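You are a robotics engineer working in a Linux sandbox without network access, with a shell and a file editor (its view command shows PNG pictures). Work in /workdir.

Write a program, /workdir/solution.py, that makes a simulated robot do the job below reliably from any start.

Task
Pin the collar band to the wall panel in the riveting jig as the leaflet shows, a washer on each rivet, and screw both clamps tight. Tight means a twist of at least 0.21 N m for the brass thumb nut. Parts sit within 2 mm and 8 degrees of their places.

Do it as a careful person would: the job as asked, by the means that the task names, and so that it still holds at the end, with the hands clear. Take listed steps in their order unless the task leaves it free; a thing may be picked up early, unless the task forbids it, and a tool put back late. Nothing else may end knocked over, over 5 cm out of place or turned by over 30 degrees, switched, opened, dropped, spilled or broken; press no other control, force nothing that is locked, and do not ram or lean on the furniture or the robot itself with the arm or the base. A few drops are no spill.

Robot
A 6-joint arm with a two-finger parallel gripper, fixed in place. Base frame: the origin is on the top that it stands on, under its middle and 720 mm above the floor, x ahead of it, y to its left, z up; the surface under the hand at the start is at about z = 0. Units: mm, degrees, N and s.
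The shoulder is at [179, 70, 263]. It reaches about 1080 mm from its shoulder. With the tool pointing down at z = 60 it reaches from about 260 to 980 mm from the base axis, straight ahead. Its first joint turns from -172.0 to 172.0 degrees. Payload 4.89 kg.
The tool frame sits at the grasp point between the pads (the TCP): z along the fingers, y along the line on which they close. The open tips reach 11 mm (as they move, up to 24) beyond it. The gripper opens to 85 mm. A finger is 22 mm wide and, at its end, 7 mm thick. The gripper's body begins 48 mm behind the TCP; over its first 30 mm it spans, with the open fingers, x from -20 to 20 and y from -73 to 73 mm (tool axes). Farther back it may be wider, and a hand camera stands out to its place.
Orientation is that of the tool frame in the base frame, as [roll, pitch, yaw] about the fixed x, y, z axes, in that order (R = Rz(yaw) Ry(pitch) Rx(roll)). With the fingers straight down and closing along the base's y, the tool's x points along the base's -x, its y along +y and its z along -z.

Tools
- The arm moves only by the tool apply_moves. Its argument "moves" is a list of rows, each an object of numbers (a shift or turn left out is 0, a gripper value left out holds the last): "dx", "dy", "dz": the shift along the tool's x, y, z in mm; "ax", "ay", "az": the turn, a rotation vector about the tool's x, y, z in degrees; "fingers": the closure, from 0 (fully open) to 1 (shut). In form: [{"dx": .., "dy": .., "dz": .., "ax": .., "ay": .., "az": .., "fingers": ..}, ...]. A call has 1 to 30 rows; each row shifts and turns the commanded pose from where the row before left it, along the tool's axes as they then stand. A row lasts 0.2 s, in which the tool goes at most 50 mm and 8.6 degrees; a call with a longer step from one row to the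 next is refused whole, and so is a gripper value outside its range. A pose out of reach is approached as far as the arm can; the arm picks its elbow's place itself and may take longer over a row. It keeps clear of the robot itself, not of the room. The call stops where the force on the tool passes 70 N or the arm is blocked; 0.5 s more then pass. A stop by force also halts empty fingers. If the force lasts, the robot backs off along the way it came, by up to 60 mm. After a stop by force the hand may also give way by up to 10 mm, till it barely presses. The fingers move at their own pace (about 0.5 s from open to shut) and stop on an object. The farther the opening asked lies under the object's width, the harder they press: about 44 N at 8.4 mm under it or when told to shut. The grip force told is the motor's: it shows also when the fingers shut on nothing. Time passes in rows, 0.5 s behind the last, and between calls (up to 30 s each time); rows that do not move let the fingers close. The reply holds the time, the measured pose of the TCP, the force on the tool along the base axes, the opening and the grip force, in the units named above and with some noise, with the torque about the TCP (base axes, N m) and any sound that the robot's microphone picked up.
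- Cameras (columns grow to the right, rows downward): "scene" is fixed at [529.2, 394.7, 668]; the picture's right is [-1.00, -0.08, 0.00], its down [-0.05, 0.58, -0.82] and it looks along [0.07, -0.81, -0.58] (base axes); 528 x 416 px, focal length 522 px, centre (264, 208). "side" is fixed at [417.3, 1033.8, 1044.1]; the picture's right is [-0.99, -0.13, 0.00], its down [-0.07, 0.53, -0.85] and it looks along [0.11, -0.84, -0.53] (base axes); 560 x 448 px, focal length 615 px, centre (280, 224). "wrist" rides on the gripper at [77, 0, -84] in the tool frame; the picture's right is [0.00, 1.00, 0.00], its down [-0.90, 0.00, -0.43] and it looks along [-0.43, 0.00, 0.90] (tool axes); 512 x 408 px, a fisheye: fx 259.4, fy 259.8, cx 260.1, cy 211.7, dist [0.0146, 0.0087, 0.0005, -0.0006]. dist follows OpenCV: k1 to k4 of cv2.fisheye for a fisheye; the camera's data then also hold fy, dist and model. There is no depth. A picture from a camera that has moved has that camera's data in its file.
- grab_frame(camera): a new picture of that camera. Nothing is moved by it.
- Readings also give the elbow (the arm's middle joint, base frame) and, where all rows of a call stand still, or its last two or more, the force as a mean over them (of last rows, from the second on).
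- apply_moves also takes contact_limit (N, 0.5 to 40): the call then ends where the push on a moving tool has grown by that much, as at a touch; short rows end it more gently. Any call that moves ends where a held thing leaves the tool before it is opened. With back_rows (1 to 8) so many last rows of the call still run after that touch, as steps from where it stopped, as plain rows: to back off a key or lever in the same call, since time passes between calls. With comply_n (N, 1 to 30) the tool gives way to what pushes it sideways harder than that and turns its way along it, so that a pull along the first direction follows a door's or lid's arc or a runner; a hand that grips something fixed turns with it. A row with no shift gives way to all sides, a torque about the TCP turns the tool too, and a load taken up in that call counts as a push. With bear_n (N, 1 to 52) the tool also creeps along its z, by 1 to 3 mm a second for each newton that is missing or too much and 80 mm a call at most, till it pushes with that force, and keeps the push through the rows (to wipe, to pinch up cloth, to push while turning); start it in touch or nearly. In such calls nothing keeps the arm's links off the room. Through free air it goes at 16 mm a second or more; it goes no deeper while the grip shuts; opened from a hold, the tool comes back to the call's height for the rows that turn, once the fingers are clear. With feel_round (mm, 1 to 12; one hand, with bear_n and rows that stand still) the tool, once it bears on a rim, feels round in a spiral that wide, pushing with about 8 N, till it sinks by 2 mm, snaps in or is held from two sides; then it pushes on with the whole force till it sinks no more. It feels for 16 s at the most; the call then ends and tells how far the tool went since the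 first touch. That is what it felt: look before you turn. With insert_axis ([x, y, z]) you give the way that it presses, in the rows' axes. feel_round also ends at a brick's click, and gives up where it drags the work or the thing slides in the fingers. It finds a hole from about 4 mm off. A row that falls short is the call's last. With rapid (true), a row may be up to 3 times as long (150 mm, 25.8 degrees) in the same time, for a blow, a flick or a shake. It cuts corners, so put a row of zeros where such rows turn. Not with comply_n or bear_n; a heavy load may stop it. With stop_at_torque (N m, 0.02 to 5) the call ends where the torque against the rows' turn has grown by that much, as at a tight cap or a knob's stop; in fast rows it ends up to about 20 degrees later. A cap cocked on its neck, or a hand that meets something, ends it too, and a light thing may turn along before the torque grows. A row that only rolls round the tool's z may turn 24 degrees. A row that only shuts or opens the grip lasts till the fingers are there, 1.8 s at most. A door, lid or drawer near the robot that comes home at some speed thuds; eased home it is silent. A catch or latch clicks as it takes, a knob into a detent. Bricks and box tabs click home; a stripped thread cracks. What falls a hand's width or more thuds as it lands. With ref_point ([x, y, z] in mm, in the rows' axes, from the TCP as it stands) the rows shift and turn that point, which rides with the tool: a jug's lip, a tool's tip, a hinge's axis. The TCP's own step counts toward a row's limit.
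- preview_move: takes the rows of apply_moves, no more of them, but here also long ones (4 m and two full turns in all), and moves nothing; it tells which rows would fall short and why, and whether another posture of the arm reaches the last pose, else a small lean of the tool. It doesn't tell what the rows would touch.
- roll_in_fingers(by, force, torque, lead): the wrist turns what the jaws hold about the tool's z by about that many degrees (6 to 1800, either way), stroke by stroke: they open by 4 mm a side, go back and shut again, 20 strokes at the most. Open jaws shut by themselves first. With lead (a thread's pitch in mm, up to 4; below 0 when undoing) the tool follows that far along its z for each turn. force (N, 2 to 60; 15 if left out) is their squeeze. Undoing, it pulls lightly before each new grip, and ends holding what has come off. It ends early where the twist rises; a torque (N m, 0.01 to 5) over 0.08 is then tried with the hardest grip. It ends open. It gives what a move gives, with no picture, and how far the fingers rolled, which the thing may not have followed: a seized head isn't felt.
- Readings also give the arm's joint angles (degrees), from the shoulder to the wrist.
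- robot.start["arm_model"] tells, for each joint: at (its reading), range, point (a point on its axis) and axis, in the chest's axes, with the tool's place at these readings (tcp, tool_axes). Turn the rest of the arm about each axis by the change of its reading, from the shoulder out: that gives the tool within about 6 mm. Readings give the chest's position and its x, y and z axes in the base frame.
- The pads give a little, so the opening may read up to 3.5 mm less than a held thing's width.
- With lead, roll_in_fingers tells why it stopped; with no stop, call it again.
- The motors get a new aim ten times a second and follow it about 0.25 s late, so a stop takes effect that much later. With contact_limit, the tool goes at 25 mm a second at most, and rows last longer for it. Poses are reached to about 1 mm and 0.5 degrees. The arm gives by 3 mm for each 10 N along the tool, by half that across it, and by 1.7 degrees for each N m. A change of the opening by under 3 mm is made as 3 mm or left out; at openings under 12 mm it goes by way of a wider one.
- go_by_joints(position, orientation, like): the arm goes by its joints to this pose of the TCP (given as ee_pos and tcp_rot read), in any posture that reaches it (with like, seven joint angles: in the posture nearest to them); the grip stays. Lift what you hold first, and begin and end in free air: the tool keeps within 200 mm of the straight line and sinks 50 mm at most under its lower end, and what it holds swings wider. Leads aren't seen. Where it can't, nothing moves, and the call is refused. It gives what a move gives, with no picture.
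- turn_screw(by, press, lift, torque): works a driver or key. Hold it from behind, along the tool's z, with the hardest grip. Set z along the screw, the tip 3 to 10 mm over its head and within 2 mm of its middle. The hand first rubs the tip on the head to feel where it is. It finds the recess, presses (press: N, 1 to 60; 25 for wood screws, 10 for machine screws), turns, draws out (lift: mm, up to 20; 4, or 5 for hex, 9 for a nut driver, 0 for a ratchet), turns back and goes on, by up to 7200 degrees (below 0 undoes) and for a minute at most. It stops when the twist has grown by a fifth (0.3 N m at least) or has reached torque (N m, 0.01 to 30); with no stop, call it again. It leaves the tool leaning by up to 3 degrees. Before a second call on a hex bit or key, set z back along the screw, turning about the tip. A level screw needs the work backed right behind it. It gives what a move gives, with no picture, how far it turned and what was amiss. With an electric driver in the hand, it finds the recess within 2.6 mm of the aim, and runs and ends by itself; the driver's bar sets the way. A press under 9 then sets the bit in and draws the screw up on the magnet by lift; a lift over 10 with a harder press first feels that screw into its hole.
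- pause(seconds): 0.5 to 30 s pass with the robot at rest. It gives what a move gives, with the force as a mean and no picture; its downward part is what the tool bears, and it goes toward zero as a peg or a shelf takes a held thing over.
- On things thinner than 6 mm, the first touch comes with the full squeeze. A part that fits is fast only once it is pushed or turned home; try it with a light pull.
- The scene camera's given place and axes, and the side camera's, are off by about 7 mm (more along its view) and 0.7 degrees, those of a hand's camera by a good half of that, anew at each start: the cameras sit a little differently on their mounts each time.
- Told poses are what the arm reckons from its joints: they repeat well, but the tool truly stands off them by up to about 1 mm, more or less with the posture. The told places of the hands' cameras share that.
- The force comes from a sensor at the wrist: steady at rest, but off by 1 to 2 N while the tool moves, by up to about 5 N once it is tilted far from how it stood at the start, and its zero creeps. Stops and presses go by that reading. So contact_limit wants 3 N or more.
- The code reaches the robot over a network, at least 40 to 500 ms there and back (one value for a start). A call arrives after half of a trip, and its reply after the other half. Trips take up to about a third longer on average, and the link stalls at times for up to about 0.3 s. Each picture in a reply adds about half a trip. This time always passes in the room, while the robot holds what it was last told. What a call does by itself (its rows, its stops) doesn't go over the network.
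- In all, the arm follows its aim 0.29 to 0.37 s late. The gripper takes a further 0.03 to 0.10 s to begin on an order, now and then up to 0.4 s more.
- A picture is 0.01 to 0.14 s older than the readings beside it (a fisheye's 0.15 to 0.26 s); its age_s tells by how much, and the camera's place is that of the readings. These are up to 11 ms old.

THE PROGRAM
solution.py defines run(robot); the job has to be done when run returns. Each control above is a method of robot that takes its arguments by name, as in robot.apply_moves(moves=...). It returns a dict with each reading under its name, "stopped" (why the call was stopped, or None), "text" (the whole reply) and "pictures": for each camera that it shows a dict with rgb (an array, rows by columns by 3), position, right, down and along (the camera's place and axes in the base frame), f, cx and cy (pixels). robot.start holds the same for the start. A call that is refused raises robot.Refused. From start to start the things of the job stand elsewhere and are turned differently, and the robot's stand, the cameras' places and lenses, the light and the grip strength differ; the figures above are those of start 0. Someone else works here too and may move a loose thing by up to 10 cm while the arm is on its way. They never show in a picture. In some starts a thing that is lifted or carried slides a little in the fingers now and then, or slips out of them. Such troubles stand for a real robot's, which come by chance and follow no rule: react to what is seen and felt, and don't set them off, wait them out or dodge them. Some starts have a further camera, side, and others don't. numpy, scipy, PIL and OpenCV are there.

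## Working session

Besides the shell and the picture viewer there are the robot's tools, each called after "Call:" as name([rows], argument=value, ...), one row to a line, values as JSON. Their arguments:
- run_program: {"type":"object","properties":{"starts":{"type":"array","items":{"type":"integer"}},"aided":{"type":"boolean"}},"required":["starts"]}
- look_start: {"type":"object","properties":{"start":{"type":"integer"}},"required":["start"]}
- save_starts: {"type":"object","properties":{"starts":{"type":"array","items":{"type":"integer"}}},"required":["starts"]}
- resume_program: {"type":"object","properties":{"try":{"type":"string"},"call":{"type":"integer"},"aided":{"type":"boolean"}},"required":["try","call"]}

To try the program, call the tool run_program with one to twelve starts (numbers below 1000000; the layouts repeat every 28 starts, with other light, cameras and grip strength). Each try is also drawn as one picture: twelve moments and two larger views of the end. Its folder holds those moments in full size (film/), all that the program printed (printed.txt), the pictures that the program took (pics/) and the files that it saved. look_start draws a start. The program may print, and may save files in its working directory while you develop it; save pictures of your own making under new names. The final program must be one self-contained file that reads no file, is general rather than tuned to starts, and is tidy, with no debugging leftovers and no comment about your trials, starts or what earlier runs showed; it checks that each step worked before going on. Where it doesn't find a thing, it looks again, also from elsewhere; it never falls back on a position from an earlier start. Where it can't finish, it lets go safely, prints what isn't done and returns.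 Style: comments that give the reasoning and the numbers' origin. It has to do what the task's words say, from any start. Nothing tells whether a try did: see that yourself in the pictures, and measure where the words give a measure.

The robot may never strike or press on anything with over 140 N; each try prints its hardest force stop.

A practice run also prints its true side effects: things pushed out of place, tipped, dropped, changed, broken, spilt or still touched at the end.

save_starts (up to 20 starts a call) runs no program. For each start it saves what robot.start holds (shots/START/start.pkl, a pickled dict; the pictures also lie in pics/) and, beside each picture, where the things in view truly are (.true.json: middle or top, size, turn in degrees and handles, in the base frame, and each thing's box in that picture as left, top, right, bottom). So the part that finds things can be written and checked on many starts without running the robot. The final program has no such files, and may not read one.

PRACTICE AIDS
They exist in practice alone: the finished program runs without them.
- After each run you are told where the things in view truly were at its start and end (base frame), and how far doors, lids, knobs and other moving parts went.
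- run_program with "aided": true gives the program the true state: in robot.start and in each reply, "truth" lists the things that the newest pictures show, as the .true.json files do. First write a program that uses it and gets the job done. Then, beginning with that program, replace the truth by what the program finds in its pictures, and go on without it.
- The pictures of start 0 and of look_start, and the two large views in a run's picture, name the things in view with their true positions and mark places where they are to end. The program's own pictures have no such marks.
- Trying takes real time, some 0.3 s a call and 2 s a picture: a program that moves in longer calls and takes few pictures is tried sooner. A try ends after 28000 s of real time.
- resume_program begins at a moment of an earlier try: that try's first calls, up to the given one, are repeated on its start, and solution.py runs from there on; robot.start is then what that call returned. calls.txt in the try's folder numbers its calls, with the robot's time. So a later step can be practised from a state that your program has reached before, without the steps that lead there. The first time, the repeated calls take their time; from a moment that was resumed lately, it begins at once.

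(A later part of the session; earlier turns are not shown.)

```bash
cd /workdir && cat src/25_shapes.py src/30_view.py src/35_fit.py
```

```text
# ---------------------------------------------------------------------------
# Shapes: convex solids that serve for finding, for hiding and for keeping clear
# ---------------------------------------------------------------------------

class Solid:
    """A convex body between two rings of corners, anticlockwise as seen from above."""

    def __init__(self, low, high):
        self.low, self.high = np.array(low, float), np.array(high, float)
        self.round = len(low) > 8
        sides = unit(np.cross(np.roll(self.low, -1, 0) - self.low, self.high - self.low))
        self.normals = np.vstack([sides, -Z, Z])
        self.offsets = np.einsum("ij,ij->i", self.normals, np.vstack([self.low, self.low[:1], self.high[:1]]))
        self.corners = np.vstack([self.low, self.high])
        self.middle = self.corners.mean(0)
        self.radius = np.linalg.norm(self.corners - self.middle, axis=1).max()
        self.box = self.corners.min(0), self.corners.max(0)

    def distance(self, points):
        """Below zero inside; outside, never more than the true distance."""
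        return (points @ self.normals.T - self.offsets).max(-1)

    def entry(self, eye, rays):
        """How far each ray runs till it enters the body; infinity if it passes by or only grazes."""
        rate = rays @ self.normals.T
        cross = (self.offsets - 0.05 - self.normals @ eye) / np.where(np.abs(rate) < 1e-9, 1e-9, rate)
        enter = np.where(rate <= -1e-9, cross, 0).max(1)
        return np.where(enter < np.where(rate > -1e-9, cross, np.inf).min(1), enter, np.inf)

    def edges(self, step):
        """Rows of (point, direction, the normals of both faces, is it a crease)."""
        count = len(self.low)
        for i in range(count):
            j = (i + 1) % count
            for a, b, other, crease in ((self.low[i], self.low[j], -2, True), (self.high[i], self.high[j], -1, True),
                                        (self.low[i], self.high[i], (i - 1) % count, not self.round)):
                for k in fractions(np.linalg.norm(b - a), step):
                    yield a + k * (b - a), unit(b - a), self.normals[i], self.normals[other], crease

    def skin(self, step):
        """Rows of (point, normal, area)."""
        count = len(self.low)
        for i in range(count):
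            j = (i + 1) % count
            for (a, b, c, d), face in (((self.low[i], self.low[j], self.high[i], self.high[j]), i),
                                       ((self.low[i], self.low[j], *[self.low.mean(0)] * 2), -2),
                                       ((self.high[i], self.high[j], *[self.high.mean(0)] * 2), -1)):
                along, across = fractions(np.linalg.norm(b - a), step), fractions(np.linalg.norm(c + d - a - b) / 2, step)
                for s, t in itertools.product(along, across):
                    near, far = a + s * (b - a), c + s * (d - c)
                    area = np.linalg.norm(np.cross(b - a + t * (d - c - b + a), far - near))
                    yield near + t * (far - near), self.normals[face], area / len(along) / len(across)


def inside(points, box, margin):
    return np.all((points > box[0] - margin) & (points < box[1] + margin), axis=-1)


def fractions(length, step):
    count = max(1, round(length / step))
    return (np.arange(count) + 0.5) / count


def ring(x, y, z, radius, count=20):
    """A polygon whose sides' middles lie on the circle."""
    a = np.arange(count) * 2 * np.pi / count
    return np.column_stack([np.cos(a), np.sin(a), 0 * a]) * radius / np.cos(np.pi / count) + (x, y, z)


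def post(x, y, z0, z1, radius, top_radius=None):
    return Solid(ring(x, y, z0, radius), ring(x, y, z1, top_radius or radius))


def prism(outline, z0, z1):
    return Solid([(*p, z0) for p in outline], [(*p, z1) for p in outline])


def block(x0, x1, y0, y1, z0, z1):
    return prism([(x0, y0), (x1, y0), (x1, y1), (x0, y1)], z0, z1)


def mark(corners, step=3.0):
    """Edge rows of a closed line drawn on an upper face: a hole's rim, a painted patch."""
    corners = np.array(corners, float)
    return [(a + k * (b - a), unit(b - a), Z, Z, True)
            for a, b in zip(corners, np.roll(corners, -1, 0)) for k in fractions(np.linalg.norm(b - a), step)]


class Shape:
    """Solids and marks, sampled into the edges that a camera can see, and the colours that it shows."""

    def __init__(self, name, solids, colours=(), marks=(), step=3.0):
        self.name, self.solids, self.colours = name, solids, colours
        self.corners = np.vstack([s.corners for s in solids])
        self.box = self.corners.min(0), self.corners.max(0)
        self.middle = np.mean(self.box, axis=0)
        self.radius = np.linalg.norm(self.corners - self.middle, axis=1).max()
        rows = [row for s in solids for row in s.edges(step)] + list(marks)
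        self.edge, self.direction, self.face_a, self.face_b, self.crease = map(np.array, zip(*rows))

    def distance(self, points):
        return np.min([s.distance(points) for s in self.solids], axis=0)


class Part(Shape):
    """A loose part's shape. Its frame lies in the middle of its underside, under its (middle) hole.

    paint(point, normal) gives the colour at a place, bore is the radius of a hole that one sees
    through, and rests are the angles by which it can lie tipped about its y axis on a flat top."""

    def __init__(self, name, solids, colours, marks, step, paint=None, bore=0.0, rests=(0,)):
        super().__init__(name, solids, colours, marks, step)
        self.round, self.rests = solids[0].round, rests
        skin, normal, area = map(np.array, zip(*[row for s in solids for row in s.skin(step / 3)]))
        area[(self.distance(skin + 0.1 * normal) <= 0) | (np.hypot(skin[:, 0], skin[:, 1]) < bore)] = 0
        chosen = np.searchsorted(np.cumsum(area), fractions(160, 1) * area.sum())   # 160 points of equal share
        self.skin, self.normal, self.area = skin[chosen], normal[chosen], area.sum() / 160
        self.paint = np.array([paint(p, n) if paint else colours[0] for p, n in zip(self.skin, self.normal)])


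class Thing:
    """A shape somewhere in the base frame; how well its edges fitted, and whether it rests on a level top."""

    def __init__(self, shape, where, fit=1.0, rests=False):
        self.shape, self.pose, self.fit, self.rests = shape, where, fit, rests

    @property
    def middle(self):
        return carry(self.pose, self.shape.middle)

    @property
    def tilt(self):
        return angle(self.pose[:3, 2], Z)

    def nudged(self, six):
        """The thing shifted along its own axes and turned about its middle."""
        return Thing(self.shape, self.pose @ shift(*self.shape.middle) @ nudge(six) @ shift(*-self.shape.middle))

    def entry(self, eye, rays):
        eye, rays = carry(inverse(self.pose), eye), rays @ self.pose[:3, :3]
        depth = np.full(len(rays), np.inf)
        for s in self.shape.solids:
            tangent = np.sum((s.middle - eye) ** 2) - s.radius ** 2   # only rays within its sphere can meet it
            near = np.flatnonzero(rays @ (s.middle - eye) > (np.sqrt(tangent) if tangent > 0 else -np.inf))
            if len(near):
                depth[near] = np.minimum(depth[near], s.entry(eye, rays[near]))
        return depth

    def hides(self, points, eye):
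        return self.entry(eye, unit(points - eye)) < np.linalg.norm(points - eye, axis=1) - 0.2

    def clearance(self, points, within):
        """The least distance of any of the points, or within if that is less."""
        points = carry(inverse(self.pose), points)
        points = points[inside(points, self.shape.box, within)]
        for s in self.shape.solids:
            near = inside(points, s.box, within)
            if near.any():
                within = max(min(within, s.distance(points[near]).min()), 0.0)
        return within

    def gap_to(self, other, within):
        """The same between two things: where convex bodies meet, an edge of one enters the other."""
        if self.shape.radius < other.shape.radius:
            return other.gap_to(self, within)
        if not inside(carry(inverse(self.pose), other.middle), self.shape.box, other.shape.radius + within):
            return within
        within = self.clearance(carry(other.pose, other.shape.edge), within)
        return other.clearance(carry(self.pose, self.shape.edge), within)


# The kit's dimensions, measured from close pictures to about 0.2 mm. The board's frame lies on
# the bench under the jig's middle pocket: x along the pockets towards the washer pegs, y towards
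# the leaflet. Where the board is, and where any loose part is, is found anew in each run.
BOARD_TOP, JIG_TOP, POCKET_FLOOR, SHEET = 12.0, 30.0, 27.6, 1.4
POCKETS = np.arange(-2, 3) * 40.0
PEGS = 297.3 + np.arange(-2, 3) * 46.0
STUDS, STUD_TOP = (-123.0, 123.0), 55.0
RIVET_LENGTH, WASHER_THICK, CLAMP_HIGH, NUT_HIGH = 21.0, 1.6, 14.0, 15.0
COPPER, BRASS, RED, BLACK, GROUND, STEEL, WOOD = range(7)
ANY_COLOUR = tuple(range(7))


def holes(z, radius):
    return [row for x in POCKETS for row in mark(ring(x, 0, z, radius, 12))]


BENCH = Shape("bench", [block(-700, 1200, -400, 400, -30, 0)], step=2000)
WALLS = Shape("walls", [block(-900, 1800, 400, 900, 0, 1500), block(-1200, -685, -900, 900, 0, 1500)], ANY_COLOUR, step=2000)
LEAFLET = Shape("leaflet", [Solid([(-520, 202, 0), (-65, 202, 0), (-65, 400, 0), (-520, 400, 0)],
                                  [(-520, 358, 270), (-65, 358, 270), (-65, 400, 270), (-520, 400, 270)])], ANY_COLOUR, step=100)
BOARD = Shape("board", [block(-420, 420, -116, 184, 0, BOARD_TOP)], step=10)
JIG = Shape("jig", [block(-155, 155, -40, 75, BOARD_TOP, JIG_TOP)], (STEEL,), step=5)
POSTS = Shape("studs and guide pins", [post(x, 0, JIG_TOP, STUD_TOP, 4) for x in STUDS]
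              + [post(x, y, JIG_TOP, 37, 2.5) for x in (-143.7, 143.7) for y in (-14.2, 14.2)], (STEEL, BLACK), step=5)
WOODWORK = Shape("cups, pegs and rails", [post(x, 59.5, BOARD_TOP, 20, 10.4) for x in PEGS]
                 + [s for x in PEGS for s in (post(x, 4.5, BOARD_TOP, 24, 5), post(x, 4.5, 24, 28, 2.6))]
                 + [s for x in (235.3, 360.3) for s in (post(x, 129.4, BOARD_TOP, 20, 9), post(x, 129.4, 20, 26, 3.2))]
                 + [post(x, 141, BOARD_TOP, 19, 3.2) for x in (-44, 46)]
                 + [block(x - 5, x + 5, -25, 160, BOARD_TOP, 20) for x in (-357.5, -238)], (WOOD,), step=8)
# What is only a matter of colour: the board's wooden sides, the jig's red label and the board's white one.
TRIM = [Shape("sides", [block(x - 0.3, x + 0.3, -116, 184, 0, BOARD_TOP) for x in (-420, 420)]
              + [block(-420, 420, y - 0.3, y + 0.3, 0, BOARD_TOP) for y in (-116, 184)], (WOOD,), step=2000),
        Shape("label", [block(-50, 50, -40.3, -39, 14, 28)], (RED, COPPER), step=2000),
        Shape("lettering", [block(-415, -320, -114, -92, 11, 12.2)], (STEEL,), step=2000)]
# The robot's own stand, in the base frame: plate, column and camera mast.
STAND = Shape("stand", [block(-130, 157, -217, 142, 0, 103), post(60, 0, 100, 330, 80), post(-90, -172, 100, 1200, 45)],
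              ANY_COLOUR, step=100)

RIVET = Part("rivet", [post(0, 0, 0, 1.5, 6), post(0, 0, 1.5, 19, 3), post(0, 0, 19, RIVET_LENGTH, 3, 2)], (COPPER,), (), 2,
             rests=(0, 100))
WASHER = Part("washer", [post(0, 0, 0, WASHER_THICK, 8)], (COPPER,), mark(ring(0, 0, WASHER_THICK, 3.6, 12)), 2, bore=3.6)
NUT = Part("nut", [post(0, 0, 4, NUT_HIGH, 13.7), post(0, 0, 0, 4, 6.5)], (BRASS, BLACK), mark(ring(0, 0, NUT_HIGH, 4.2, 12)), 3,
           bore=4.2, rests=(0, 180))
CLAMP = Part("clamp", [prism([(-27, -11), (15, -11), (24.6, -5.6), (24.6, 5.6), (15, 11), (-27, 11)], 3, CLAMP_HIGH),
                       block(-27, -19, -11, 11, 0, 3)], (BLACK, RED),
             mark(ring(0, 0, CLAMP_HIGH, 4.25, 12)) + mark([(15.3, -9, CLAMP_HIGH), (15.3, 9, CLAMP_HIGH)], 4), 3,
             lambda p, n: RED if p[0] > 15.3 and n[2] > 0.5 else BLACK, rests=(3.5,))
PANEL = Part("panel", [block(-110, 110, -14, 69, 0, SHEET), block(-110, 110, 67.5, 69, SHEET, 16.5)], (COPPER,),
             holes(SHEET, 3.25), 6)
BAND = Part("band", [block(-110, 110, -21, 13, 0, SHEET), block(-110, 110, -21, -19.5, SHEET, 14)], (COPPER,),
            holes(SHEET, 3.25), 6)
SHEETS = PANEL, BAND


@functools.lru_cache(maxsize=None)
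def hand_shape(gap):
    """The hand in the tool frame. All behind the fingers is drawn about 5 mm too large."""
    tip, half = tip_reach(gap), gap / 2
    paired = [(11, half, half + 8, tip - 38, tip), (8, half, half + 13.5, tip - 40, tip - 10),   # pad, bracket
              (14, half, half + 14, tip - 52, tip - 37), (20, 0, half + 33, -80, tip - 44),      # knuckle, links
              (20, 0, 73, -80, -48)]
    solids = [block(-x, x, *sorted((side * y0, side * y1)), z0, z1) for x, y0, y1, z0, z1 in paired for side in (-1, 1)]
    return Shape("hand", solids + [post(0, 0, -200, -74, 45), block(-67, -38, -25, 25, -135, -70),   # body, side box
                                   block(38, 106, -25, 25, -135, -74)], step=5)                      # camera


# ---------------------------------------------------------------------------
# Pictures
# ---------------------------------------------------------------------------

class View:
    """A picture with its camera: x to the right, y down, z along the view."""

    def __init__(self, picture, hand=None, gap=85.0, mount=np.eye(4)):
        self.rgb = picture["rgb"].astype(np.float32)
        self.light = (self.rgb / 255) ** 1.5 + 0.002   # on this scale a blurred edge stays where it is
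        u, _, vt = np.linalg.svd(np.column_stack([picture[k] for k in ("right", "down", "along")]))
        self.told = pose(picture["position"], u @ vt)
        self.focal = np.array([picture["f"], picture.get("fy", picture["f"])])
        self.centre = np.array([picture["cx"], picture["cy"]])
        self.dist = np.array(picture["dist"]) if picture.get("model") == "fisheye" else None
        self.hand, self.gap, self.tint = hand, gap, None
        self.mount(mount)

    @property
    def eye(self):
        return self.camera[:3, 3]

    def mount(self, error):
        """Sets the camera off its told place, and marks with 1 in open where it sees the room."""
        self.camera = self.told @ error
        self.open = np.zeros(self.rgb.shape[:2], np.float32)
        self.open[4:-4, 4:-4] = 1
        if self.dist is not None:   # the fisheye's corners are black from 61 degrees on
            self.open[np.hypot(*(np.indices(self.open.shape)[::-1] - self.centre[:, None, None])) > 1.04 * self.focal[0]] = 0
        if self.hand is not None:
            fingers = np.zeros(self.open.shape, np.uint8)
            for solid in hand_shape(round(self.gap)).solids[:10]:
                outline = np.round(self.project(carry(self.hand, solid.corners))).astype(np.int32)
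                cv2.fillConvexPoly(fingers, cv2.convexHull(outline), 1)
            self.open *= 1 - grown(fingers, 3 if error[:3, 3].any() else 14)   # wider while the error is unknown

    def project(self, points, camera=None):
        p = carry(inverse(self.camera if camera is None else camera), points)
        if self.dist is None:
            return p[..., :2] / np.maximum(p[..., 2:], 1e-3) * self.focal + self.centre
        r = np.hypot(p[..., 0], p[..., 1]) + 1e-9
        theta = np.arctan2(r, p[..., 2])
        spread = theta * np.polyval([*self.dist[::-1], 1], np.minimum(theta, 1.6) ** 2)
        return p[..., :2] * (spread / r)[..., None] * self.focal + self.centre

    def rays(self, pixels):
        """The directions in which pixels of the hand's fisheye look."""
        p = (pixels - self.centre) / self.focal
        theta = spread = np.linalg.norm(p, axis=-1, keepdims=True)
        for _ in range(4):
            theta = spread / np.polyval([*self.dist[::-1], 1], theta ** 2)
        return np.concatenate([unit(p) * np.sin(theta), np.cos(theta)], -1) @ self.camera[:3, :3].T

    def shows(self, points, things):
        seen = sample(self.open, self.project(points)) > 0.99
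        for thing in things:
            if seen.any():
                seen[seen] = ~thing.hides(points[seen], self.eye)
        return seen


def grown(mask, margin):
    return cv2.dilate(mask.astype(np.uint8), cv2.getStructuringElement(cv2.MORPH_ELLIPSE, (2 * margin + 1,) * 2))


def sample(image, pixels):
    """Bilinear values of an image at an array of pixel positions."""
    flat = pixels.reshape(-1, 2).astype(np.float32)
    padded = np.resize(flat, (len(flat) // 1024 + 1, 1024, 2))   # remap takes 32767 a side at most
    values = cv2.remap(image, padded, None, cv2.INTER_LINEAR, borderMode=cv2.BORDER_REPLICATE)
    return values.reshape(-1, *image.shape[2:])[:len(flat)].reshape(pixels.shape[:-1] + image.shape[2:])


# ---------------------------------------------------------------------------
# Fitting shapes to the edges in pictures
# ---------------------------------------------------------------------------

def visible_edges(thing, view, others):
    """The indices of those edge points of a thing that the view should show."""
    shape = thing.shape
    rays = carry(inverse(thing.pose), view.eye) - shape.edge
    front_a, front_b = np.sum(rays * shape.face_a, 1) > 0, np.sum(rays * shape.face_b, 1) > 0
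    chosen = np.flatnonzero((front_a != front_b) | (front_a & shape.crease))
    return chosen[view.shows(carry(thing.pose, shape.edge[chosen]), (thing, *others))]


def find_edges(view, points, directions, reach):
    """For each point of a line, the picture's edge up to reach pixels across it: place, normal, strength."""
    pixels = view.project(points)
    along = unit(view.project(points + 0.1 * directions) - pixels)
    across = along[:, ::-1] * (1, -1)
    steps = np.arange(-reach - 1, reach + 1.01, 0.5)
    strips = (pixels[:, None, None] + steps[:, None, None] * across[:, None, None]
              + np.array([-1, 0, 1.0])[:, None] * along[:, None, None])
    profile = sample(view.light, strips).mean(2)
    slope = np.linalg.norm(profile[:, 2:] - profile[:, :-2], axis=-1) / np.linalg.norm(profile.mean(1, keepdims=True), axis=-1)
    slope = ndimage.gaussian_filter1d(slope, 1, axis=1, mode="nearest")
    before, here, after, steps = slope[:, :-2], slope[:, 1:-1], slope[:, 2:], steps[2:-2]
    peaks = here * (here >= np.maximum(before, after)) * np.exp(-(steps / reach) ** 2)
    best = np.arange(len(points)), peaks.argmax(1)
    fraction = (before - after)[best] / np.minimum((before - 2 * here + after)[best], -1e-9)
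    offset = steps[best[1]] + 0.25 * np.clip(fraction, -1, 1)
    return pixels + offset[:, None] * across, across, peaks[best]


def fit_edges(arrange, slack, reaches):
    """Adjusts some numbers, zero give or take slack, till the shapes' edges lie on the pictures'.

    arrange(numbers) lists (thing, view, camera pose, what may hide the thing). Returns the numbers
    and, for each entry of that list, the share of its edge points that an edge bears out."""
    slack = np.asarray(slack, float)
    free, numbers = np.flatnonzero(slack), np.zeros(len(slack))
    for reach in reaches:
        matches = []
        for thing, view, camera, others in arrange(numbers):
            view.camera = camera
            chosen = visible_edges(thing, view, others)
            points = thing.shape.edge[chosen]
            matches.append((points, *find_edges(view, carry(thing.pose, points),
                                                thing.shape.direction[chosen] @ thing.pose[:3, :3].T, reach)))

        def misses(trial):
            return [np.sum((view.project(carry(thing.pose, points), camera) - pixels) * across, 1)
                    for (thing, view, camera, _), (points, pixels, across, _) in zip(arrange(trial), matches)]

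        # Steps of a few per cent in brightness are grain. Neighbouring points err alike, so
        # each counts as good to half a pixel only.
        trust = np.concatenate([np.clip(m[3] / 0.04 - 0.5, 0, 1) for m in matches]) / 0.5 ** 2
        miss = np.concatenate(misses(numbers))
        rates = np.column_stack([(np.concatenate(misses(numbers + 0.01 * np.eye(len(slack))[i])) - miss) / 0.01 for i in free])
        step = np.zeros(len(free))
        for scale in (reach, reach / 2, reach / 3, reach / 3):
            weighted = rates.T * trust / (1 + ((miss + rates @ step) / scale) ** 2) ** 2
            step = -np.linalg.solve(weighted @ rates + np.diag(slack[free] ** -2),
                                    weighted @ miss + numbers[free] / slack[free] ** 2)
        numbers[free] += step
    return numbers, [np.sum((np.abs(miss) < 0.8) & (m[3] > 0.03)) / max(len(miss), 8) for miss, m in zip(misses(numbers), matches)]


def fit_thing(thing, views, others, slack, reaches=(4, 3, 2, 2, 1.5)):
    """The thing moved onto its edges, and how well they fit. slack is along and about its own axes."""
    numbers, shares = fit_edges(lambda n: [(thing.nudged(n), v, v.camera, others) for v in views], slack, reaches)
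    return thing.nudged(numbers), np.mean(shares)
```

```bash
cd /workdir && cat src/40_board.py src/45_parts.py
```

```text
# ---------------------------------------------------------------------------
# Finding the board
# ---------------------------------------------------------------------------

def flat_grid(xs, ys, z):
    return np.stack(np.broadcast_arrays(xs[None, :], ys[:, None], z), -1)


def board_map(points):
    """What greenness and redness say for a board at the origin: weights for both at each point."""
    x, y = points[..., 0], points[..., 1]
    outside = np.maximum(np.abs(x) - 420, np.abs(y - 34) - 150)
    by_leaflet = (y > 200) & (x < -40)
    green = np.where(outside > 0, 1.0 * (outside < 50) * ~by_leaflet, np.where(outside > -50, -1.0, -0.3))
    jig = np.maximum(np.abs(x) - 155, np.abs(y - 17.5) - 57.5)
    sheets = (np.abs(x + 298) < 110) & ((np.abs(y - 107) < 42) | (np.abs(y - 1) < 17))
    return np.stack([green, 1.5 * (jig < 0) + 1.5 * sheets - 1.5 * (jig > 0) * (jig < 30) * ~sheets], -1)


def search_board(views, middle, reach, yaws, cell):
    """The board pose that fits the pictures best: a grey slab on green, the jig and the copper on it."""
    steps = np.arange(-reach - 520, reach + 520, cell)
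    ground = flat_grid(middle[0] + steps, middle[1] + steps, 18.0)
    seen = np.zeros(ground.shape[:2] + (2,), np.float32)
    for view in views:
        pixels = view.project(ground)
        valid = (sample(view.open, pixels) > 0.5).astype(np.float32)
        r, g, b = np.moveaxis(np.log(sample(cv2.blur(view.rgb, (3, 3)), pixels) + 8), -1, 0)
        # The bench is about 0.2 greener than grey and the board 0.05, whatever the light's warmth.
        seen[..., 0] += valid * np.clip((g - (r + b) / 2 - 0.11) / 0.05, -1, 1)
        around = cv2.blur(valid * (r - g), (int(200 / cell),) * 2) / (cv2.blur(valid, (int(200 / cell),) * 2) + 1e-3)
        seen[..., 1] += valid * np.clip((r - g - around) / 0.1, -1, 1)
    half = int(520 / cell)
    patch = flat_grid(*[np.arange(-half, half + 1) * cell] * 2, 0.0)
    best = -np.inf, None
    for yaw in yaws:
        score = cv2.matchTemplate(seen, board_map(carry(turn(-Z * yaw), patch)).astype(np.float32), cv2.TM_CCORR)
        row, column = np.unravel_index(score.argmax(), score.shape)
        if score.max() > best[0]:
            best = score.max(), shift(*ground[row + half, column + half, :2]) @ turn(Z * yaw)
    return best[1]


# ---------------------------------------------------------------------------
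# Finding loose parts: colour says roughly where and how they lie, edges say exactly
# ---------------------------------------------------------------------------

# A tint is log(R/G), log(B/G) and log(G), each less the board's, which takes out the light and the
# camera's cast. Each material's pixels lie along lines between two tints, within a range of
# brightness. Glare draws the metals towards white, the mirrored bench makes them olive, and deep
# shadow has no tint at all.
TINTS = [(COPPER, (0.21, -0.15), (0.44, -0.28), -2.0, 1.5), (COPPER, (0.04, 0.06), (0.21, -0.15), 0.42, 1.5),
         (COPPER, (0.07, -0.04), (0.20, -0.21), 0.42, 1.5), (COPPER, (0.14, -0.30), (0.30, -0.25), -2.0, -0.3),
         (BRASS, (0.03, -0.30), (0.12, -0.65), -2.0, 0.0), (BRASS, (0.12, -0.62), (0.36, -0.67), -2.0, 1.5),
         (BRASS, (0.16, -0.32), (0.28, -0.60), -2.0, 1.5), (BRASS, (0.08, 0.02), (0.16, -0.32), 0.5, 1.5),
         (RED, (0.45, -0.02), (1.00, -0.14), -2.0, 0.5),
         (BLACK, (0.05, 0.05), (0.30, 0.02), -3.0, 0.0), (BLACK, (0.00, 0.00), (0.06, 0.06), -3.0, -0.9),
         (GROUND, (0.00, 0.00), (-0.10, -0.08), -0.7, 0.5),
         (STEEL, (0.00, 0.00), (0.12, -0.04), -1.5, 1.5), (STEEL, (0.03, 0.07), (0.10, -0.02), 0.2, 1.5),
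         (WOOD, (0.00, 0.00), (0.24, -0.21), -1.5, 1.5)]


def take_tint(view, board, things):
    """Works out a view's tints, from the colour that the bare board has in it."""
    spots = carry(board, flat_grid(np.arange(-410, 411, 8.0), np.arange(-105, 176, 8.0), BOARD_TOP).reshape(-1, 3))
    spots = spots[view.shows(spots, things)]
    smooth = cv2.GaussianBlur(view.rgb, (0, 0), 0.7)
    grey = np.median(sample(smooth, view.project(spots)), 0) if len(spots) > 10 else np.median(smooth[view.open > 0], 0)
    r, g, b = np.moveaxis(np.log((smooth / grey + 0.07) / 1.07), -1, 0)
    view.tint = np.stack([r - g, b - g, g], -1).astype(np.float32)


def evidence(view, rays, things):
    """For a grid of rays: the depth of what is known, and how far (-1 to 1) each colour shows beyond that."""
    pixels = view.project(view.eye + rays)
    a, b, bright = np.moveaxis(sample(view.tint, pixels), -1, 0)
    unlike = np.full((len(ANY_COLOUR), *a.shape), np.inf, np.float32)
    for colour, (a0, b0), (a1, b1), low, high in TINTS:
        k = np.clip(((a - a0) * (a1 - a0) + (b - b0) * (b1 - b0)) / ((a1 - a0) ** 2 + (b1 - b0) ** 2), 0, 1)
        off = np.hypot(a - a0 - k * (a1 - a0), b - b0 - k * (b1 - b0)) + 0.3 * np.abs(bright - np.clip(bright, low, high))
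        unlike[colour] = np.minimum(unlike[colour], off)
    depth, expected = np.full(a.shape, np.inf), np.zeros(unlike.shape, bool)
    expected[GROUND] = True
    for thing in things:
        entry = thing.entry(view.eye, rays.reshape(-1, 3)).reshape(a.shape)
        depth = np.minimum(depth, entry)
        if thing.shape.colours and np.isfinite(entry).any():
            expected[list(thing.shape.colours)] |= grown(np.isfinite(entry), 2) > 0
    usual = np.where(expected, unlike, np.inf).min(0)
    own = np.maximum(unlike[:GROUND] - 0.012 * ~expected[:GROUND], 0)
    shown = np.clip(1.5 * (usual - own) / (usual + own + 0.02) - (own - own.min(0)) / 0.05, -1, 1)
    is_open = sample(view.open, pixels) > 0.99
    return np.where(is_open, depth, 0), shown * is_open


def blobs(view, things):
    """Patches of unexplained colour: (the shapes that it may be, about where, area in square mm)."""
    rays = view.rays(flat_grid(*[np.arange(0, n, 2.0) for n in view.open.shape[::-1]], 0.0)[..., :2])
    depth, shown = evidence(view, rays, things)
    for colour, least, shapes in ((COPPER, 25, (RIVET, WASHER)), (BRASS, 100, (NUT,)), (BLACK, 150, (CLAMP,))):
        mask = (shown[colour] > 0.4) & (depth < 450) & (rays[..., 2] < -0.45)
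        labels, count = ndimage.label(mask | (colour == BLACK) & (shown[RED] > 0.4) & (depth < 450))
        for label, window in enumerate(ndimage.find_objects(labels), 1):
            pixels = labels[window] == label
            far, ray = np.median(depth[window][pixels]), unit(rays[window][pixels].mean(0))
            area = pixels.sum() * (2 * far / view.focal[0]) ** 2
            if area > least:
                yield SHEETS if colour == COPPER and area > 900 else shapes, view.eye + ray * (far - 6), area


class Patch:
    """The evidence round a point, as a small pinhole picture in which many poses are quickly scored."""

    SIZE = 96

    def __init__(self, view, point, radius, things):
        self.camera = pose(view.eye, bend(Z, point - view.eye)[:3, :3])
        self.distance = np.linalg.norm(point - view.eye)
        self.focal = self.SIZE / 2 * self.distance / radius
        rays = unit(flat_grid(*[np.arange(self.SIZE) - self.SIZE / 2 + 0.5] * 2, self.focal))
        depth, shown = evidence(view, rays @ self.camera[:3, :3].T, things)
        self.depth = (depth * rays[..., 2]).astype(np.float32)
        self.depth[[0, -1]] = self.depth[:, [0, -1]] = 0
        self.shown = shown.astype(np.float32)

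    def score(self, shape, places, axes):
        """For each pose of the shape's middle: the evidence under its skin, and the area in view."""
        axes = (self.camera[:3, :3].T @ axes).astype(np.float32)
        places = carry(inverse(self.camera), places).astype(np.float32)
        x, y, z = np.moveaxis(axes @ (shape.skin - shape.middle).T.astype(np.float32) + places[..., None], 1, 0)
        facing = np.maximum(-(unit(places)[:, None] @ axes)[:, 0] @ shape.normal.T.astype(np.float32), 0)
        row, column = (np.clip(v * (self.focal / z) + self.SIZE / 2, 0, self.SIZE - 1).astype(np.intp) for v in (y, x))
        cell = row * self.SIZE + column
        facing *= (z < self.depth.ravel()[cell] + 2) * (self.distance / z) ** 2
        return np.array([np.sum(facing * self.shown.ravel()[cell + shape.paint * self.SIZE ** 2], 1), facing.sum(1)]) * shape.area


def search_poses(shape, patches, seed, level):
    """Poses near the seed that cover most of the shape's colours and least else: score, share, thing.

    There is one for each way of resting and, for the small parts, one at any tilt."""
    random = np.random.default_rng(0)
    results = []
    for rest in shape.rests + (() if shape in SHEETS else (None,)):
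        if rest is None:
            axes = Rotation.random(700, random).as_matrix()
            places = seed + random.normal(0, 3, (700, 3))
        else:
            axes = Rotation.from_euler("yz", [(rest, yaw) for yaw in random.uniform(0, 360, 600)], degrees=True).as_matrix()
            places = seed + random.normal(0, 1, (600, 3)) * (4 + shape.radius / 6, 4 + shape.radius / 6, 3)
        for spread in (2 + shape.radius / 8) * 0.74 ** np.arange(11 if rest is None else 9):
            score, area = np.sum([patch.score(shape, places, axes) for patch in patches], axis=0)
            lowest = places[:, 2] + (axes[:, 2] @ (shape.corners - shape.middle).T).min(1)
            # A faint pull towards the surface settles what a single view leaves open.
            best = np.argsort(0.1 * shape.radius * np.abs(lowest - level) - score)[:20]
            found = Thing(shape, pose(places[best[0]], axes[best[0]]) @ shift(*-shape.middle))
            result = score[best[0]], score[best[0]] / (area[best[0]] + 1), found
            steps = random.normal(0, spread, (20, 14, 6)) * (np.arange(14) > 0)[:, None]
            twists = steps[..., 3:].reshape(-1, 3) / shape.radius * ((1.5, 1.5, 1.5) if rest is None else (0, 0, 1.5))
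            places = (places[best, None] + steps[..., :3]).reshape(-1, 3)
            axes = Rotation.from_rotvec(twists).as_matrix() @ np.repeat(axes[best], 14, 0)
        results.append(result)
    return sorted(results, key=lambda result: -result[0])


def rivals(thing, patches, count):
    """Other attitudes at the thing's place, 25 degrees apart, that cover the colours nearly as well."""
    axes = Rotation.random(1500, np.random.default_rng(0)).as_matrix()
    score = np.sum([patch.score(thing.shape, np.tile(thing.middle, (len(axes), 1)), axes)[0] for patch in patches], axis=0)
    for _ in range(count):
        best = axes[score.argmax()]
        score[axes[:, :, 2] @ best[:, 2] > np.cos(np.radians(25))] = -np.inf
        yield Thing(thing.shape, pose(thing.middle, best) @ shift(*-thing.shape.middle))


def unspun(thing):
    """A round part's spin can't be seen; this takes the one that leaves its y axis level."""
    if not thing.shape.round:
        return thing
    up = thing.pose[:3, 2] * (-1 if thing.shape is WASHER and thing.tilt > 90 else 1)   # a washer has no underside
    return Thing(thing.shape, shift(*thing.middle) @ turn(Z * heading(up)) @ turn(Y * angle(up, Z)) @ shift(*-thing.shape.middle))


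def tops_under(thing, others):
    """The heights of the level tops under a thing."""
    spots = carry(thing.pose, thing.shape.middle + 0.6 * (thing.shape.edge - thing.shape.middle))
    return [carry(other.pose, s.high)[:, 2].mean() for other in others if other.tilt < 1
            for s in other.shape.solids
            if np.any(s.distance(carry(inverse(other.pose), spots) * (1, 1, 0) + (0, 0, s.box[1][2])) < 0.5)]


def hover(thing, others):
    """How far a thing floats off everything else; below zero where it sinks into something."""
    points = carry(thing.pose, thing.shape.edge)
    return min(other.shape.distance(carry(inverse(other.pose), points)).min() for other in others)


def rested(thing, others):
    """The poses near a thing's in which it would rest on a level top."""
    shape = thing.shape
    for rest in shape.rests:
        lying = turn(Z * heading(thing.pose[:3, 2 if 45 < rest < 135 else 0])) @ turn(Y * rest)
        if angle(lying[:3, 2], thing.pose[:3, 2]) < 25:
            resting = shift(*thing.middle) @ lying @ shift(*-shape.middle)
            lowest = carry(resting, shape.corners)[:, 2].min()
            for top in np.unique(np.round(tops_under(Thing(shape, resting), others), 1)):
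                if abs(top - lowest) < 4 + shape.radius / 12:
                    yield Thing(shape, raised(resting, top - lowest))


def refine(starts, views, others, tries):
    """Fits a part to its edges from each of some poses, then from poses near the best one so far.

    A pose counts less if it floats or sinks in, and more if it rests on a level top."""
    shape, random = starts[0].shape, np.random.default_rng(0)
    others = [other for other in others if other.shape not in TRIM]
    near = [other for other in others if starts[0].gap_to(other, 30) < 30] or others
    reaches = (10, 6, 4, 3, 2, 1.5) if shape in SHEETS else (6, 4, 3, 2, 1.5)
    jolt = (10, 3, 0, 0, 0, 1) if shape in SHEETS else (1.2, 1.2, 1.2, 10, 10, 4)
    best = -np.inf, None
    for attempt in range(len(starts) + tries):
        if attempt < len(starts):
            start = unspun(starts[attempt])
        else:
            start = best[1].nudged(random.normal(0, jolt))
            start = unspun(Thing(shape, raised(start.pose, -np.clip(hover(start, near), -5, 5))))
        free, share = fit_thing(start, views, others, (2, 2, 2, 6, 6, 0 if shape.round else 6), reaches)
        fits = [(unspun(free), share, False)]
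        fits += [(*fit_level(flat, views, others, reaches), True) for flat in rested(start if shape in SHEETS else fits[0][0], near)]
        for fitted, share, rests in fits:
            merit = share + 0.1 * rests - 0.05 * max(abs(hover(fitted, near)) - 1, 0)
            if merit > best[0]:
                best = merit, Thing(shape, fitted.pose, share, rests)
        if best[1].rests and best[1].tilt < 10 and best[1].fit > (0.78 if shape in SHEETS else 0.65):
            break
    return best[1]


def fit_level(thing, views, others, reaches=(4, 3, 2, 1.5)):
    """Fits a thing that may only slide and turn on the level."""
    def moved(n):
        return Thing(thing.shape, shift(*thing.middle) @ nudge(n) @ shift(*-thing.middle) @ thing.pose)

    upright = thing.shape.round and abs(thing.pose[2, 2]) > 0.99
    numbers, shares = fit_edges(lambda n: [(moved(n), v, v.camera, others) for v in views],
                                (2, 2, 0, 0, 0, 0 if upright else 5), reaches)
    return moved(numbers), np.mean(shares)


def identify(shapes, seed, views, known, tries):
    """The part near the seed that colours and edges bear out best, or None."""
    patches = [Patch(view, seed, 1.5 * shapes[0].radius + 16, known) for view in views]
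    level = seed[2] - min(thing.entry(seed, -Z[None])[0] for thing in known)
    best = 0.0, None
    for shape in shapes:
        results = search_poses(shape, patches, seed, level)
        score, share, _ = results[0]
        if share > 0.5 and score > 0.1 * len(shape.skin) * shape.area:
            # A sheet covers the same ground when it is turned end for end; only its edges tell.
            starts = [thing for other_score, _, thing in results if other_score > 0.7 * score]
            starts += [starts[0].nudged((0, 0, 0, 0, 0, 180))] if shape in SHEETS else rivals(starts[0], patches, tries)
            fitted = refine(starts, views, known, tries)
            fitted.info = (round(score), round(float(share), 2), round(float(fitted.fit), 2), fitted.rests, len(views))
            if fitted.fit > 0.4 and score * fitted.fit ** 2 > best[0]:
                best = score * fitted.fit ** 2, fitted
    return best[1]


def find_parts(views, known, wanted, tries):
    """The parts that the views show beside the known things, at places for which wanted() holds.

    The sheets come first, since they would pass for any number of small copper parts."""
    found, tried = [], []
    for sheets, view in itertools.product((True, False), views):
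        for shapes, seed, _ in sorted(blobs(view, known + found), key=lambda blob: -blob[2]):
            if (shapes is SHEETS) != sheets or not wanted(seed):
                continue
            if any(s == shapes and np.linalg.norm(seed - p) < 6 for s, p in tried):
                continue
            tried.append((shapes, seed))
            near = [v for v in views if v is view or v.shows(seed[None], ())[0]]
            thing = identify(shapes, seed, sorted(near, key=lambda v: np.linalg.norm(v.eye - seed))[:4], known + found, tries)
            if thing:
                found.append(thing)
    return found
```

```bash
cd /workdir && cat src/50_cell.py src/60_grasps.py
```

```text
# ---------------------------------------------------------------------------
# The cell: what is where, and how to move and look without touching it
# ---------------------------------------------------------------------------

def rows_between(a, b):
    """About how many rows it takes from one pose to another."""
    return max(np.linalg.norm(b[:3, 3] - a[:3, 3]) / Arm.ROW_MM, np.linalg.norm(turn_of(inverse(a) @ b)) / Arm.ROW_DEG)


# Two rounds of places to look at, on the board's frame; the second lies between and round the first.
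SURVEYS = (((-300, 100), (-280, -40), (-60, -50), (170, -50), (360, -50), (360, 140), (170, 140), (-60, 140)),
           ((-170, 130), (-170, -110), (50, -130), (260, -130), (450, -100), (450, 60), (270, 50), (440, 220), (260, 220),
            (50, 200)))


class Cell:
    def __init__(self, robot):
        self.robot, self.arm = robot, Arm(robot)
        self.mount = np.eye(4)   # the hand camera's true place in its told frame
        self.board = None
        self.fixtures, self.loose, self.seated = [], [], []
        self.load = None         # the part in the fingers, in the tool frame
        wrist = robot.start["pictures"]["wrist"]
        self.eye = carry(inverse(self.arm.pose), wrist["position"])

    def set_board(self, board):
        self.board = board
        self.fixtures = [Thing(s, board) for s in (BENCH, WALLS, LEAFLET, BOARD, JIG, POSTS, WOODWORK)]
        self.fixtures.append(Thing(STAND, np.eye(4)))

    @property
    def things(self):
        return self.fixtures + self.seated + self.loose

    def room(self, t, gap, within, load=None, skip=None):
        """The clearance of the hand and its load at a pose; 0 if the arm can't stand there."""
        solved = self.arm.solve(t)
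        if solved is None:
            return 0.0
        # The links are up to 55 mm in radius, and nothing on the bench but the leaflet is over 65 mm high.
        links = np.linspace(solved[1][:, 0], solved[1][:, 1], 6).reshape(-1, 3)
        if links[:, 2].min() < 120 or any(thing.clearance(links, 60) < 60 for thing in self.fixtures[1:3]):
            return 0.0
        for mover in [Thing(hand_shape(round(gap)), t)] + ([Thing(load.shape, t @ load.pose)] if load else []):
            for thing in self.things:
                if thing is not skip and within > 0:
                    within = mover.gap_to(thing, within)
        return within

    def route(self, goal):
        """Legs of poses to the goal that keep clear of everything: direct, else over a higher way."""
        start, gap = self.arm.pose, self.arm.gap
        need = 0.7 * min(self.room(t, gap, 14, self.load) for t in (start, goal))
        over_jig = carry(self.board, (40, 0, 0))[:2]
        far = np.linalg.norm((goal - start)[:2, 3]) > 70   # on long ways, pass over parts that are not known yet
        for height, detour in itertools.product((85 * far, 105, 130, 200, 350), (False, True)):
            high = [raised(t, max(height - t[2, 3], 0)) for t in (start, goal)]
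            if detour:
                high.insert(1, pose((*over_jig, max(height, 130)), hand_down(heading(goal[:3, 0]))[:3, :3]))
            stops = [start, *high, goal]
            legs = [self.arm.path(a, b) for a, b in zip(stops, stops[1:]) if not np.allclose(a, b)]
            if all(legs) and all(self.room(t, gap, need, self.load) >= need
                                 for t in itertools.chain(*[halved([start] + sum(legs, []))[1:-1]])):
                return legs
        return None

    def travel(self, goal):
        legs = self.route(goal)
        if legs is None:
            raise Trouble("there is no free way for the hand")
        self.arm.follow([t for leg in legs for t in leg + leg[-1:]], rest=1)
        if np.linalg.norm(self.arm.pose[:3, 3] - goal[:3, 3]) > 4:
            raise Trouble("the hand fell short of its goal")

    def picture(self):
        return View(self.robot.grab_frame(camera="wrist")["pictures"]["wrist"], self.arm.pose, self.arm.gap, self.mount)

    def look_at(self, point, distance, unlike=(), yaws=range(0, 360, 15), sights=((20, 0), (12, 28), (12, -28), (-8, 0))):
        """A picture of the point from the nearest free place that differs from the earlier views.

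        A sight is where the point lies for the camera: degrees towards the fingers and sideways."""
        start, options = self.arm.pose, []
        for yaw, pitch, (inward, sideways) in itertools.product(yaws, (0, -20, 20, 40), sights):
            sight = carry(turn(-Y * inward) @ turn(X * sideways), Z)
            t = shift(*point) @ hand_down(yaw + heading(self.board[:3, 0]), pitch) @ shift(*-(self.eye + distance * sight))
            direction = t[:3, :3] @ sight
            apart = min([angle(direction, point - view.eye) for view in unlike], default=90)
            options.append((rows_between(start, t) + max(35 - apart, 0) + max(angle(direction, -Z) - 35, 0)
                            + abs(pitch) / 10 + abs(inward - 20) / 20, t))
        for _, t in sorted(options, key=lambda option: option[0]):
            in_sight = not any(thing.hides(point[None], carry(t, self.eye))[0] for thing in self.fixtures[:5])
            if in_sight and self.room(t, self.arm.gap, 15, self.load) >= 15 and self.route(t):
                self.travel(t)
                return self.picture()
        return None

    def find_board(self):
        """Finds the board roughly in the first pictures, then exactly, along with the camera's error."""
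        arm = self.arm
        first = [View(p, arm.pose if name == "wrist" else None, arm.gap)
                 for name, p in self.robot.start["pictures"].items() if name != "side"]
        self.set_board(search_board(first, (100, 0), 900, np.arange(0, 360, 3), 10))
        jig = carry(self.board, (0, 17, JIG_TOP + 1))
        views = [self.look_at(jig, 380, sights=[(12, 0)], yaws=(90, 270))]
        for cell, reach, yaws in ((5, 90, np.arange(-8, 8.1, 1)), (2, 10, np.arange(-1, 1.1, 0.5))):
            self.set_board(search_board(views, self.board[:2, 3], reach, heading(self.board[:3, 0]) + yaws, cell))
        facing = heading(self.board[:3, :3].T @ arm.pose[:3, 0])
        onward = -1 if arm.state["joint angles"][6] > 0 else 1
        for k in range(3):
            views.append(self.look_at(carry(self.board, (0, 17, JIG_TOP + 1)), 210, sights=[(15, 0)], yaws=[facing - 90 * k * onward]))
        views = [view for view in views if view]
        self.calibrate(views, (16, 12, 8, 5, 3, 2, 1.5))
        around = self.survey(SURVEYS[0])
        self.calibrate(views + around, (5, 3, 2, 1.5))
        self.scan(views[1:] + around, jig, 900)

    def survey(self, spots):
        """Pictures of the board and the bench round it."""
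        views = []
        for x, y in spots:
            point = carry(self.board, (x, y, 20))
            views.append(self.look_at(point, 250, sights=[(8, 0)], yaws=(90, 270)) or self.look_at(point, 250))
        return [view for view in views if view]

    def calibrate(self, views, reaches):
        """Fits the board's place and the camera's mount. Each view may be off by the arm's 0.3 mm."""
        def arrange(n):
            things = [Thing(s, self.board @ nudge(n[:6])) for s in (JIG, POSTS)]
            return [(things[0], view, shift(*own) @ view.told @ self.mount @ nudge(n[6:12]), things[1:])
                    for view, own in zip(views, n[12:].reshape(-1, 3))]

        numbers, shares = fit_edges(arrange, [10, 10, 0, 0, 0, 3, 4, 4, 6, 0.5, 0.5, 0.5] + [0.3] * 3 * len(views), reaches)
        self.set_board(self.board @ nudge(numbers[:6]))
        self.mount = self.mount @ nudge(numbers[6:12])
        for view in views:
            view.mount(self.mount)
        return shares

    def scan(self, views, middle, radius):
        """Replaces what is known of the loose parts round a point by what the views show there."""
        def within(point):
            return (np.linalg.norm((point - middle)[:2]) < radius
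                    and inside(carry(inverse(self.board), point), ((-560, -280, -5), (560, 340, 80)), np.zeros(3)))

        self.loose = [thing for thing in self.loose if not within(thing.middle)
                      or not any(view.shows(thing.middle[None] + 3 * Z, self.fixtures)[0] for view in views)]
        known = self.things + [Thing(shape, self.board) for shape in TRIM]
        for view in views:
            take_tint(view, self.board, known)
        found = find_parts(views, known, within, 2 if radius > 200 else 12)
        self.loose += found
        return found


def halved(poses):
    """The poses, with one half way between each two."""
    middles = [pose((a[:3, 3] + b[:3, 3]) / 2, a[:3, :3]) for a, b in zip(poses, poses[1:])]
    return [t for pair in zip(poses, middles) for t in pair] + poses[-1:]


# ---------------------------------------------------------------------------
# Choosing how to take a part and where to bring it
# ---------------------------------------------------------------------------

# A way to pinch a part, in its own frame: the point between the pads, the directions in which they
# may close, the width there, how far the fingertips go below the point, how far the point lies
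# towards the camera (which then sees the part past the pads), the tilts about the closing line at
# which the part can be laid down (None: only as it lay), and a cost.
Pinch = collections.namedtuple("Pinch", "point across width depth forward lays cost")
ROUND = [carry(turn(Z * a), X) for a in range(0, 360, 15)]
LENGTHWISE = carry(turn(-Y * 100), X)   # the level direction from head to tip of a lying rivet
PINCHES = {
    RIVET: [Pinch((0, 0, z), ROUND, 6, depth, forward, (0, 100, -100), cost) for z, depth, forward, cost in
            ((15, 6.5, 4, 0), (17, 4.5, 5, 2), (13, 3.1, 0, 3), (15, 2.7, 0, 6), (18, 2.2, 0, 12), (17, 2.3, 7, 16), (17, 2.3, -7, 16))]
    + [Pinch((0, 0, 10.3), (LENGTHWISE, -LENGTHWISE), 22, 3.8, forward, (None,), 40) for forward in (0, 7, -7)],
    WASHER: [Pinch((0, 0, 0.8), ROUND, 16.3, 7.5, 2, (0,), 0)],
    NUT: [Pinch((0, 0, z), ROUND, 27.4, depth, 0, (0, 90, -90), cost)
          for z, depth, cost in ((9.5, 4.5, 0), (12, 4.5, 4), (9.5, 2.5, 5), (12, 2, 12))],
    CLAMP: [Pinch((x, 0, z), (Y, -Y), 22, depth, 0, (0,), abs(x + 3) + cost)
            for x in (-3, 5, -12, -20) for z, depth, cost in ((8.5, 4.5, 0), (11, 3, 8))]
    + [Pinch((-1.2, 0, 8.5), (X, -X), 51.6, 4.5, forward, (0, 90, -90), 40 + abs(forward)) for forward in (0, 6, -6)],
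    PANEL: [Pinch((x, 68.25, 11), (Y, -Y), SHEET, 7.5, 0, (0,), abs(x) / 2) for x in range(-80, 81, 20)],
    BAND: [Pinch((x, -20.25, 9.5), (Y, -Y), SHEET, 6, 0, (0,), abs(x) / 2) for x in range(-80, 81, 10)],
}
PITCHES = -40, 56   # beyond these the camera, or the box opposite it, hangs lower than the fingertips
WASHER_DROP = 8.5   # the fingertips reach under a washer, so it is let go this much above its seat
HOVER = 32.0        # from this high the camera sees the part under the fingertips

# hand is the tool's pose at the grasp; goal is the part's pose where it is let go, its seat if final.
Plan = collections.namedtuple("Plan", "pinch hand goal final")


def opening(pinch):
    """The gap for taking and letting go: 4.5 mm to spare a side. Under 12 mm the jaws would make a detour."""
    return max(pinch.width + 9, 13)


def grasps(thing):
    """(cost, pinch, tool pose) for every way of taking a thing, whether there is room or not."""
    for pinch in PINCHES[thing.shape]:
        for y in np.array(pinch.across) @ thing.pose[:3, :3].T:
            if abs(y[2]) > 0.6:
                continue
            z = unit(y * y[2] - Z)
            plumb = pose(carry(thing.pose, pinch.point), np.column_stack([np.cross(y, z), y, z]))
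            own = heading((-thing.pose[:3, 2] @ z, -thing.pose[:3, 2] @ plumb[:3, 0]))
            for pitch in [own] + [p for p in (0, 15, -15, 25, -30, 35, 42, 48, 55) if abs(p - own) > 8]:
                if PITCHES[0] <= pitch <= PITCHES[1]:
                    # A pitched pad dips a corner. The point then lies in the middle of that corner.
                    sine, cosine = abs(np.sin(np.radians(pitch))), np.cos(np.radians(pitch))
                    from_side = min(pinch.depth / (2 * sine + 1e-9), 11)
                    from_tip = (pinch.depth - from_side * sine) / cosine
                    x = pinch.forward if abs(pitch) < 10 else np.sign(pitch) * (from_side - 11)
                    hand = plumb @ turn(Y * pitch) @ shift(-x, 0, from_tip - tip_reach(pinch.width))
                    yield pinch.cost + abs(pitch - own) / 2 + max(-pitch, 0) / 2 + 20 * abs(y[2]), pinch, hand


def fit_cost(cell, hand, pinch):
    """Infinite if the open hand can't come straight down to this pose; else more for less room."""
    if cell.arm.solve(hand, 12) is None or cell.arm.solve(raised(hand, HOVER + 20), 12) is None:
        return np.inf
    room = 4.0
    for height in (2, 12, HOVER):
        room = cell.room(raised(hand, height), opening(pinch), room)
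        if room < 2:
            return np.inf
    return 5 * (4 - room) + max(abs(cell.arm.solve(hand)[0][5]) - 120, 0) / 10


def cheapest(options, extra):
    """The options (cost, ...) with extra(option) added, in order; that is worked out only as needed."""
    waiting = []
    for option in sorted(options, key=lambda option: option[0]) + [(np.inf,)]:
        waiting.sort(key=lambda entry: entry[0])
        while waiting and waiting[0][0] <= option[0]:
            yield waiting.pop(0)
        cost = option[0] + extra(option) if np.isfinite(option[0]) else np.inf
        if np.isfinite(cost):
            waiting.append((cost, *option[1:]))


def seating(cell, thing, pinch, hand, seat):
    """The seat, spun to suit the hand if the part is round; None if it can't be reached with this grasp."""
    shape, back = thing.shape, inverse(thing.pose) @ hand
    askew = angle(back[:3, 2], -Z)
    if askew > {NUT: 1, PANEL: 60, BAND: 60}.get(shape, 31) or thing.tilt > (10 if shape.round else 40):
        return None
    seat = raised(seat, WASHER_DROP * (shape is WASHER))
    goals = [seat @ turn(Z * a) for a in (range(0, 360, 15) if shape.round else (0,))]
    options = [(np.linalg.norm(turn_of(inverse(hand) @ goal @ back)) / 40, goal) for goal in goals]
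    for _, goal in cheapest(options, lambda option: fit_cost(cell, option[1] @ back, pinch)):
        return goal
    return None


def free_spots(cell, thing):
    """Places on the board or the bench where the thing can lie well clear of all else, nearest first."""
    others = [other for other in cell.things[1:] if other is not thing and other.shape is not BOARD]
    spots = [carry(cell.board, (x, y, BOARD_TOP if -116 < y < 184 else 0))
             for x in range(-380, 381, 40) for y in (-190, -85, 105, 130, 155, 250)]
    margin = 30 + (0 if thing.shape in SHEETS else thing.shape.radius)
    for spot in sorted(spots, key=lambda spot: np.linalg.norm(spot - thing.middle)):
        if 380 < np.linalg.norm((spot - cell.arm.hub)[:2]) < 800 \
                and all(other.clearance(spot[None] + 6 * Z, margin) >= margin for other in others):
            yield spot


def laying(thing, pinch, hand, lay):
    """How to set a thing so held on level ground with that tilt: (cost, the hand's pose over the spot).

    It may be let go up to 4 mm high and 26 degrees short of that tilt (a rivet rights itself from 38);
    else the cost is infinite."""
    hold = inverse(hand) @ thing.pose
    wanted = np.degrees(np.arcsin(hand[2, 0])) if lay is None else wrap(lay - heading((-hold[2, 2], -hold[0, 2])))
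    pitch = np.clip(wanted, PITCHES[0] + 6, PITCHES[1] - 6)
    over = hand_down(0, pitch) @ shift(*-carry(hold, thing.shape.middle))
    lowest = carry(over @ hold, thing.shape.corners)[:, 2].min()
    drop = max(lowest + 0.5 - carry(over, hand_shape(round(pinch.width)).corners)[:, 2].min(), 0)
    cost = abs(wanted - pitch) + 4 * drop + 100 * (lay != 0) if abs(wanted - pitch) < 26 and drop < 4 else np.inf
    return cost, raised(over, drop - lowest)


def lying_places(cell, thing, pinch, hand, over, spots):
    """The poses that the thing gets at those spots where the hand has room to set it down."""
    back = inverse(thing.pose) @ hand
    for spot in spots:
        options = [(abs(wrap(yaw - heading(hand[:3, 0]))) / 30, shift(*spot) @ turn(Z * yaw) @ over) for yaw in range(0, 360, 30)]
        for _, there in cheapest(options, lambda option: fit_cost(cell, option[1], pinch)):
            lifted = Thing(thing.shape, raised(there @ inverse(back), 6))
            if all(lifted.gap_to(other, 5) >= 5 for other in cell.things if other is not thing):
                yield there @ inverse(back)


def plans(cell, thing, seat, ahead=False):
    """Ways to bring a thing on, best first: straight to its seat; else upright to a free spot, to be
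    taken anew there; else on its side to a free spot from where it can be stood up."""
    options = [(cost + rows_between(cell.arm.pose, hand) / 6, pinch, hand) for cost, pinch, hand in grasps(thing)]
    if ahead:
        options = [option for option in options if 0 in option[1].lays and np.isfinite(laying(thing, *option[1:], 0)[0])]
    usable = {}

    def kind(hand):
        """Grasps that differ only in a round part's spin lead to the same places."""
        return tuple(np.round((inverse(hand) @ thing.pose)[:3, 2 * thing.shape.round:] * 5).astype(int).flat)

    def extra(option):
        _, pinch, hand = option
        shut = Thing(hand_shape(round(pinch.width + 1.6)), hand)   # the pads must meet the part at the pinch alone
        if kind(hand) in usable or shut.clearance(carry(thing.pose, thing.shape.edge), 1) == 0:
            return np.inf
        return fit_cost(cell, hand, pinch)

    for cost, pinch, hand in cheapest(options, extra):
        if kind(hand) not in usable:
            usable[kind(hand)] = cost, pinch, hand
            goal = None if seat is None else seating(cell, thing, pinch, hand, seat)
            if goal is not None:
                yield Plan(pinch, hand, goal, True)
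    spots = list(itertools.islice(free_spots(cell, thing), 8))
    ways = [(cost + more, lay, pinch, hand, over) for cost, pinch, hand in usable.values()
            for lay in pinch.lays[:1 if ahead else None] for more, over in [laying(thing, pinch, hand, lay)] if np.isfinite(more)]
    for _, lay, pinch, hand, over in sorted(ways, key=lambda way: way[0])[:12]:
        for goal in itertools.islice(lying_places(cell, thing, pinch, hand, over, spots), 12):
            if lay == 0 or next(plans(cell, Thing(thing.shape, goal), seat, True), None):
                yield Plan(pinch, hand, goal, False)
                break
```

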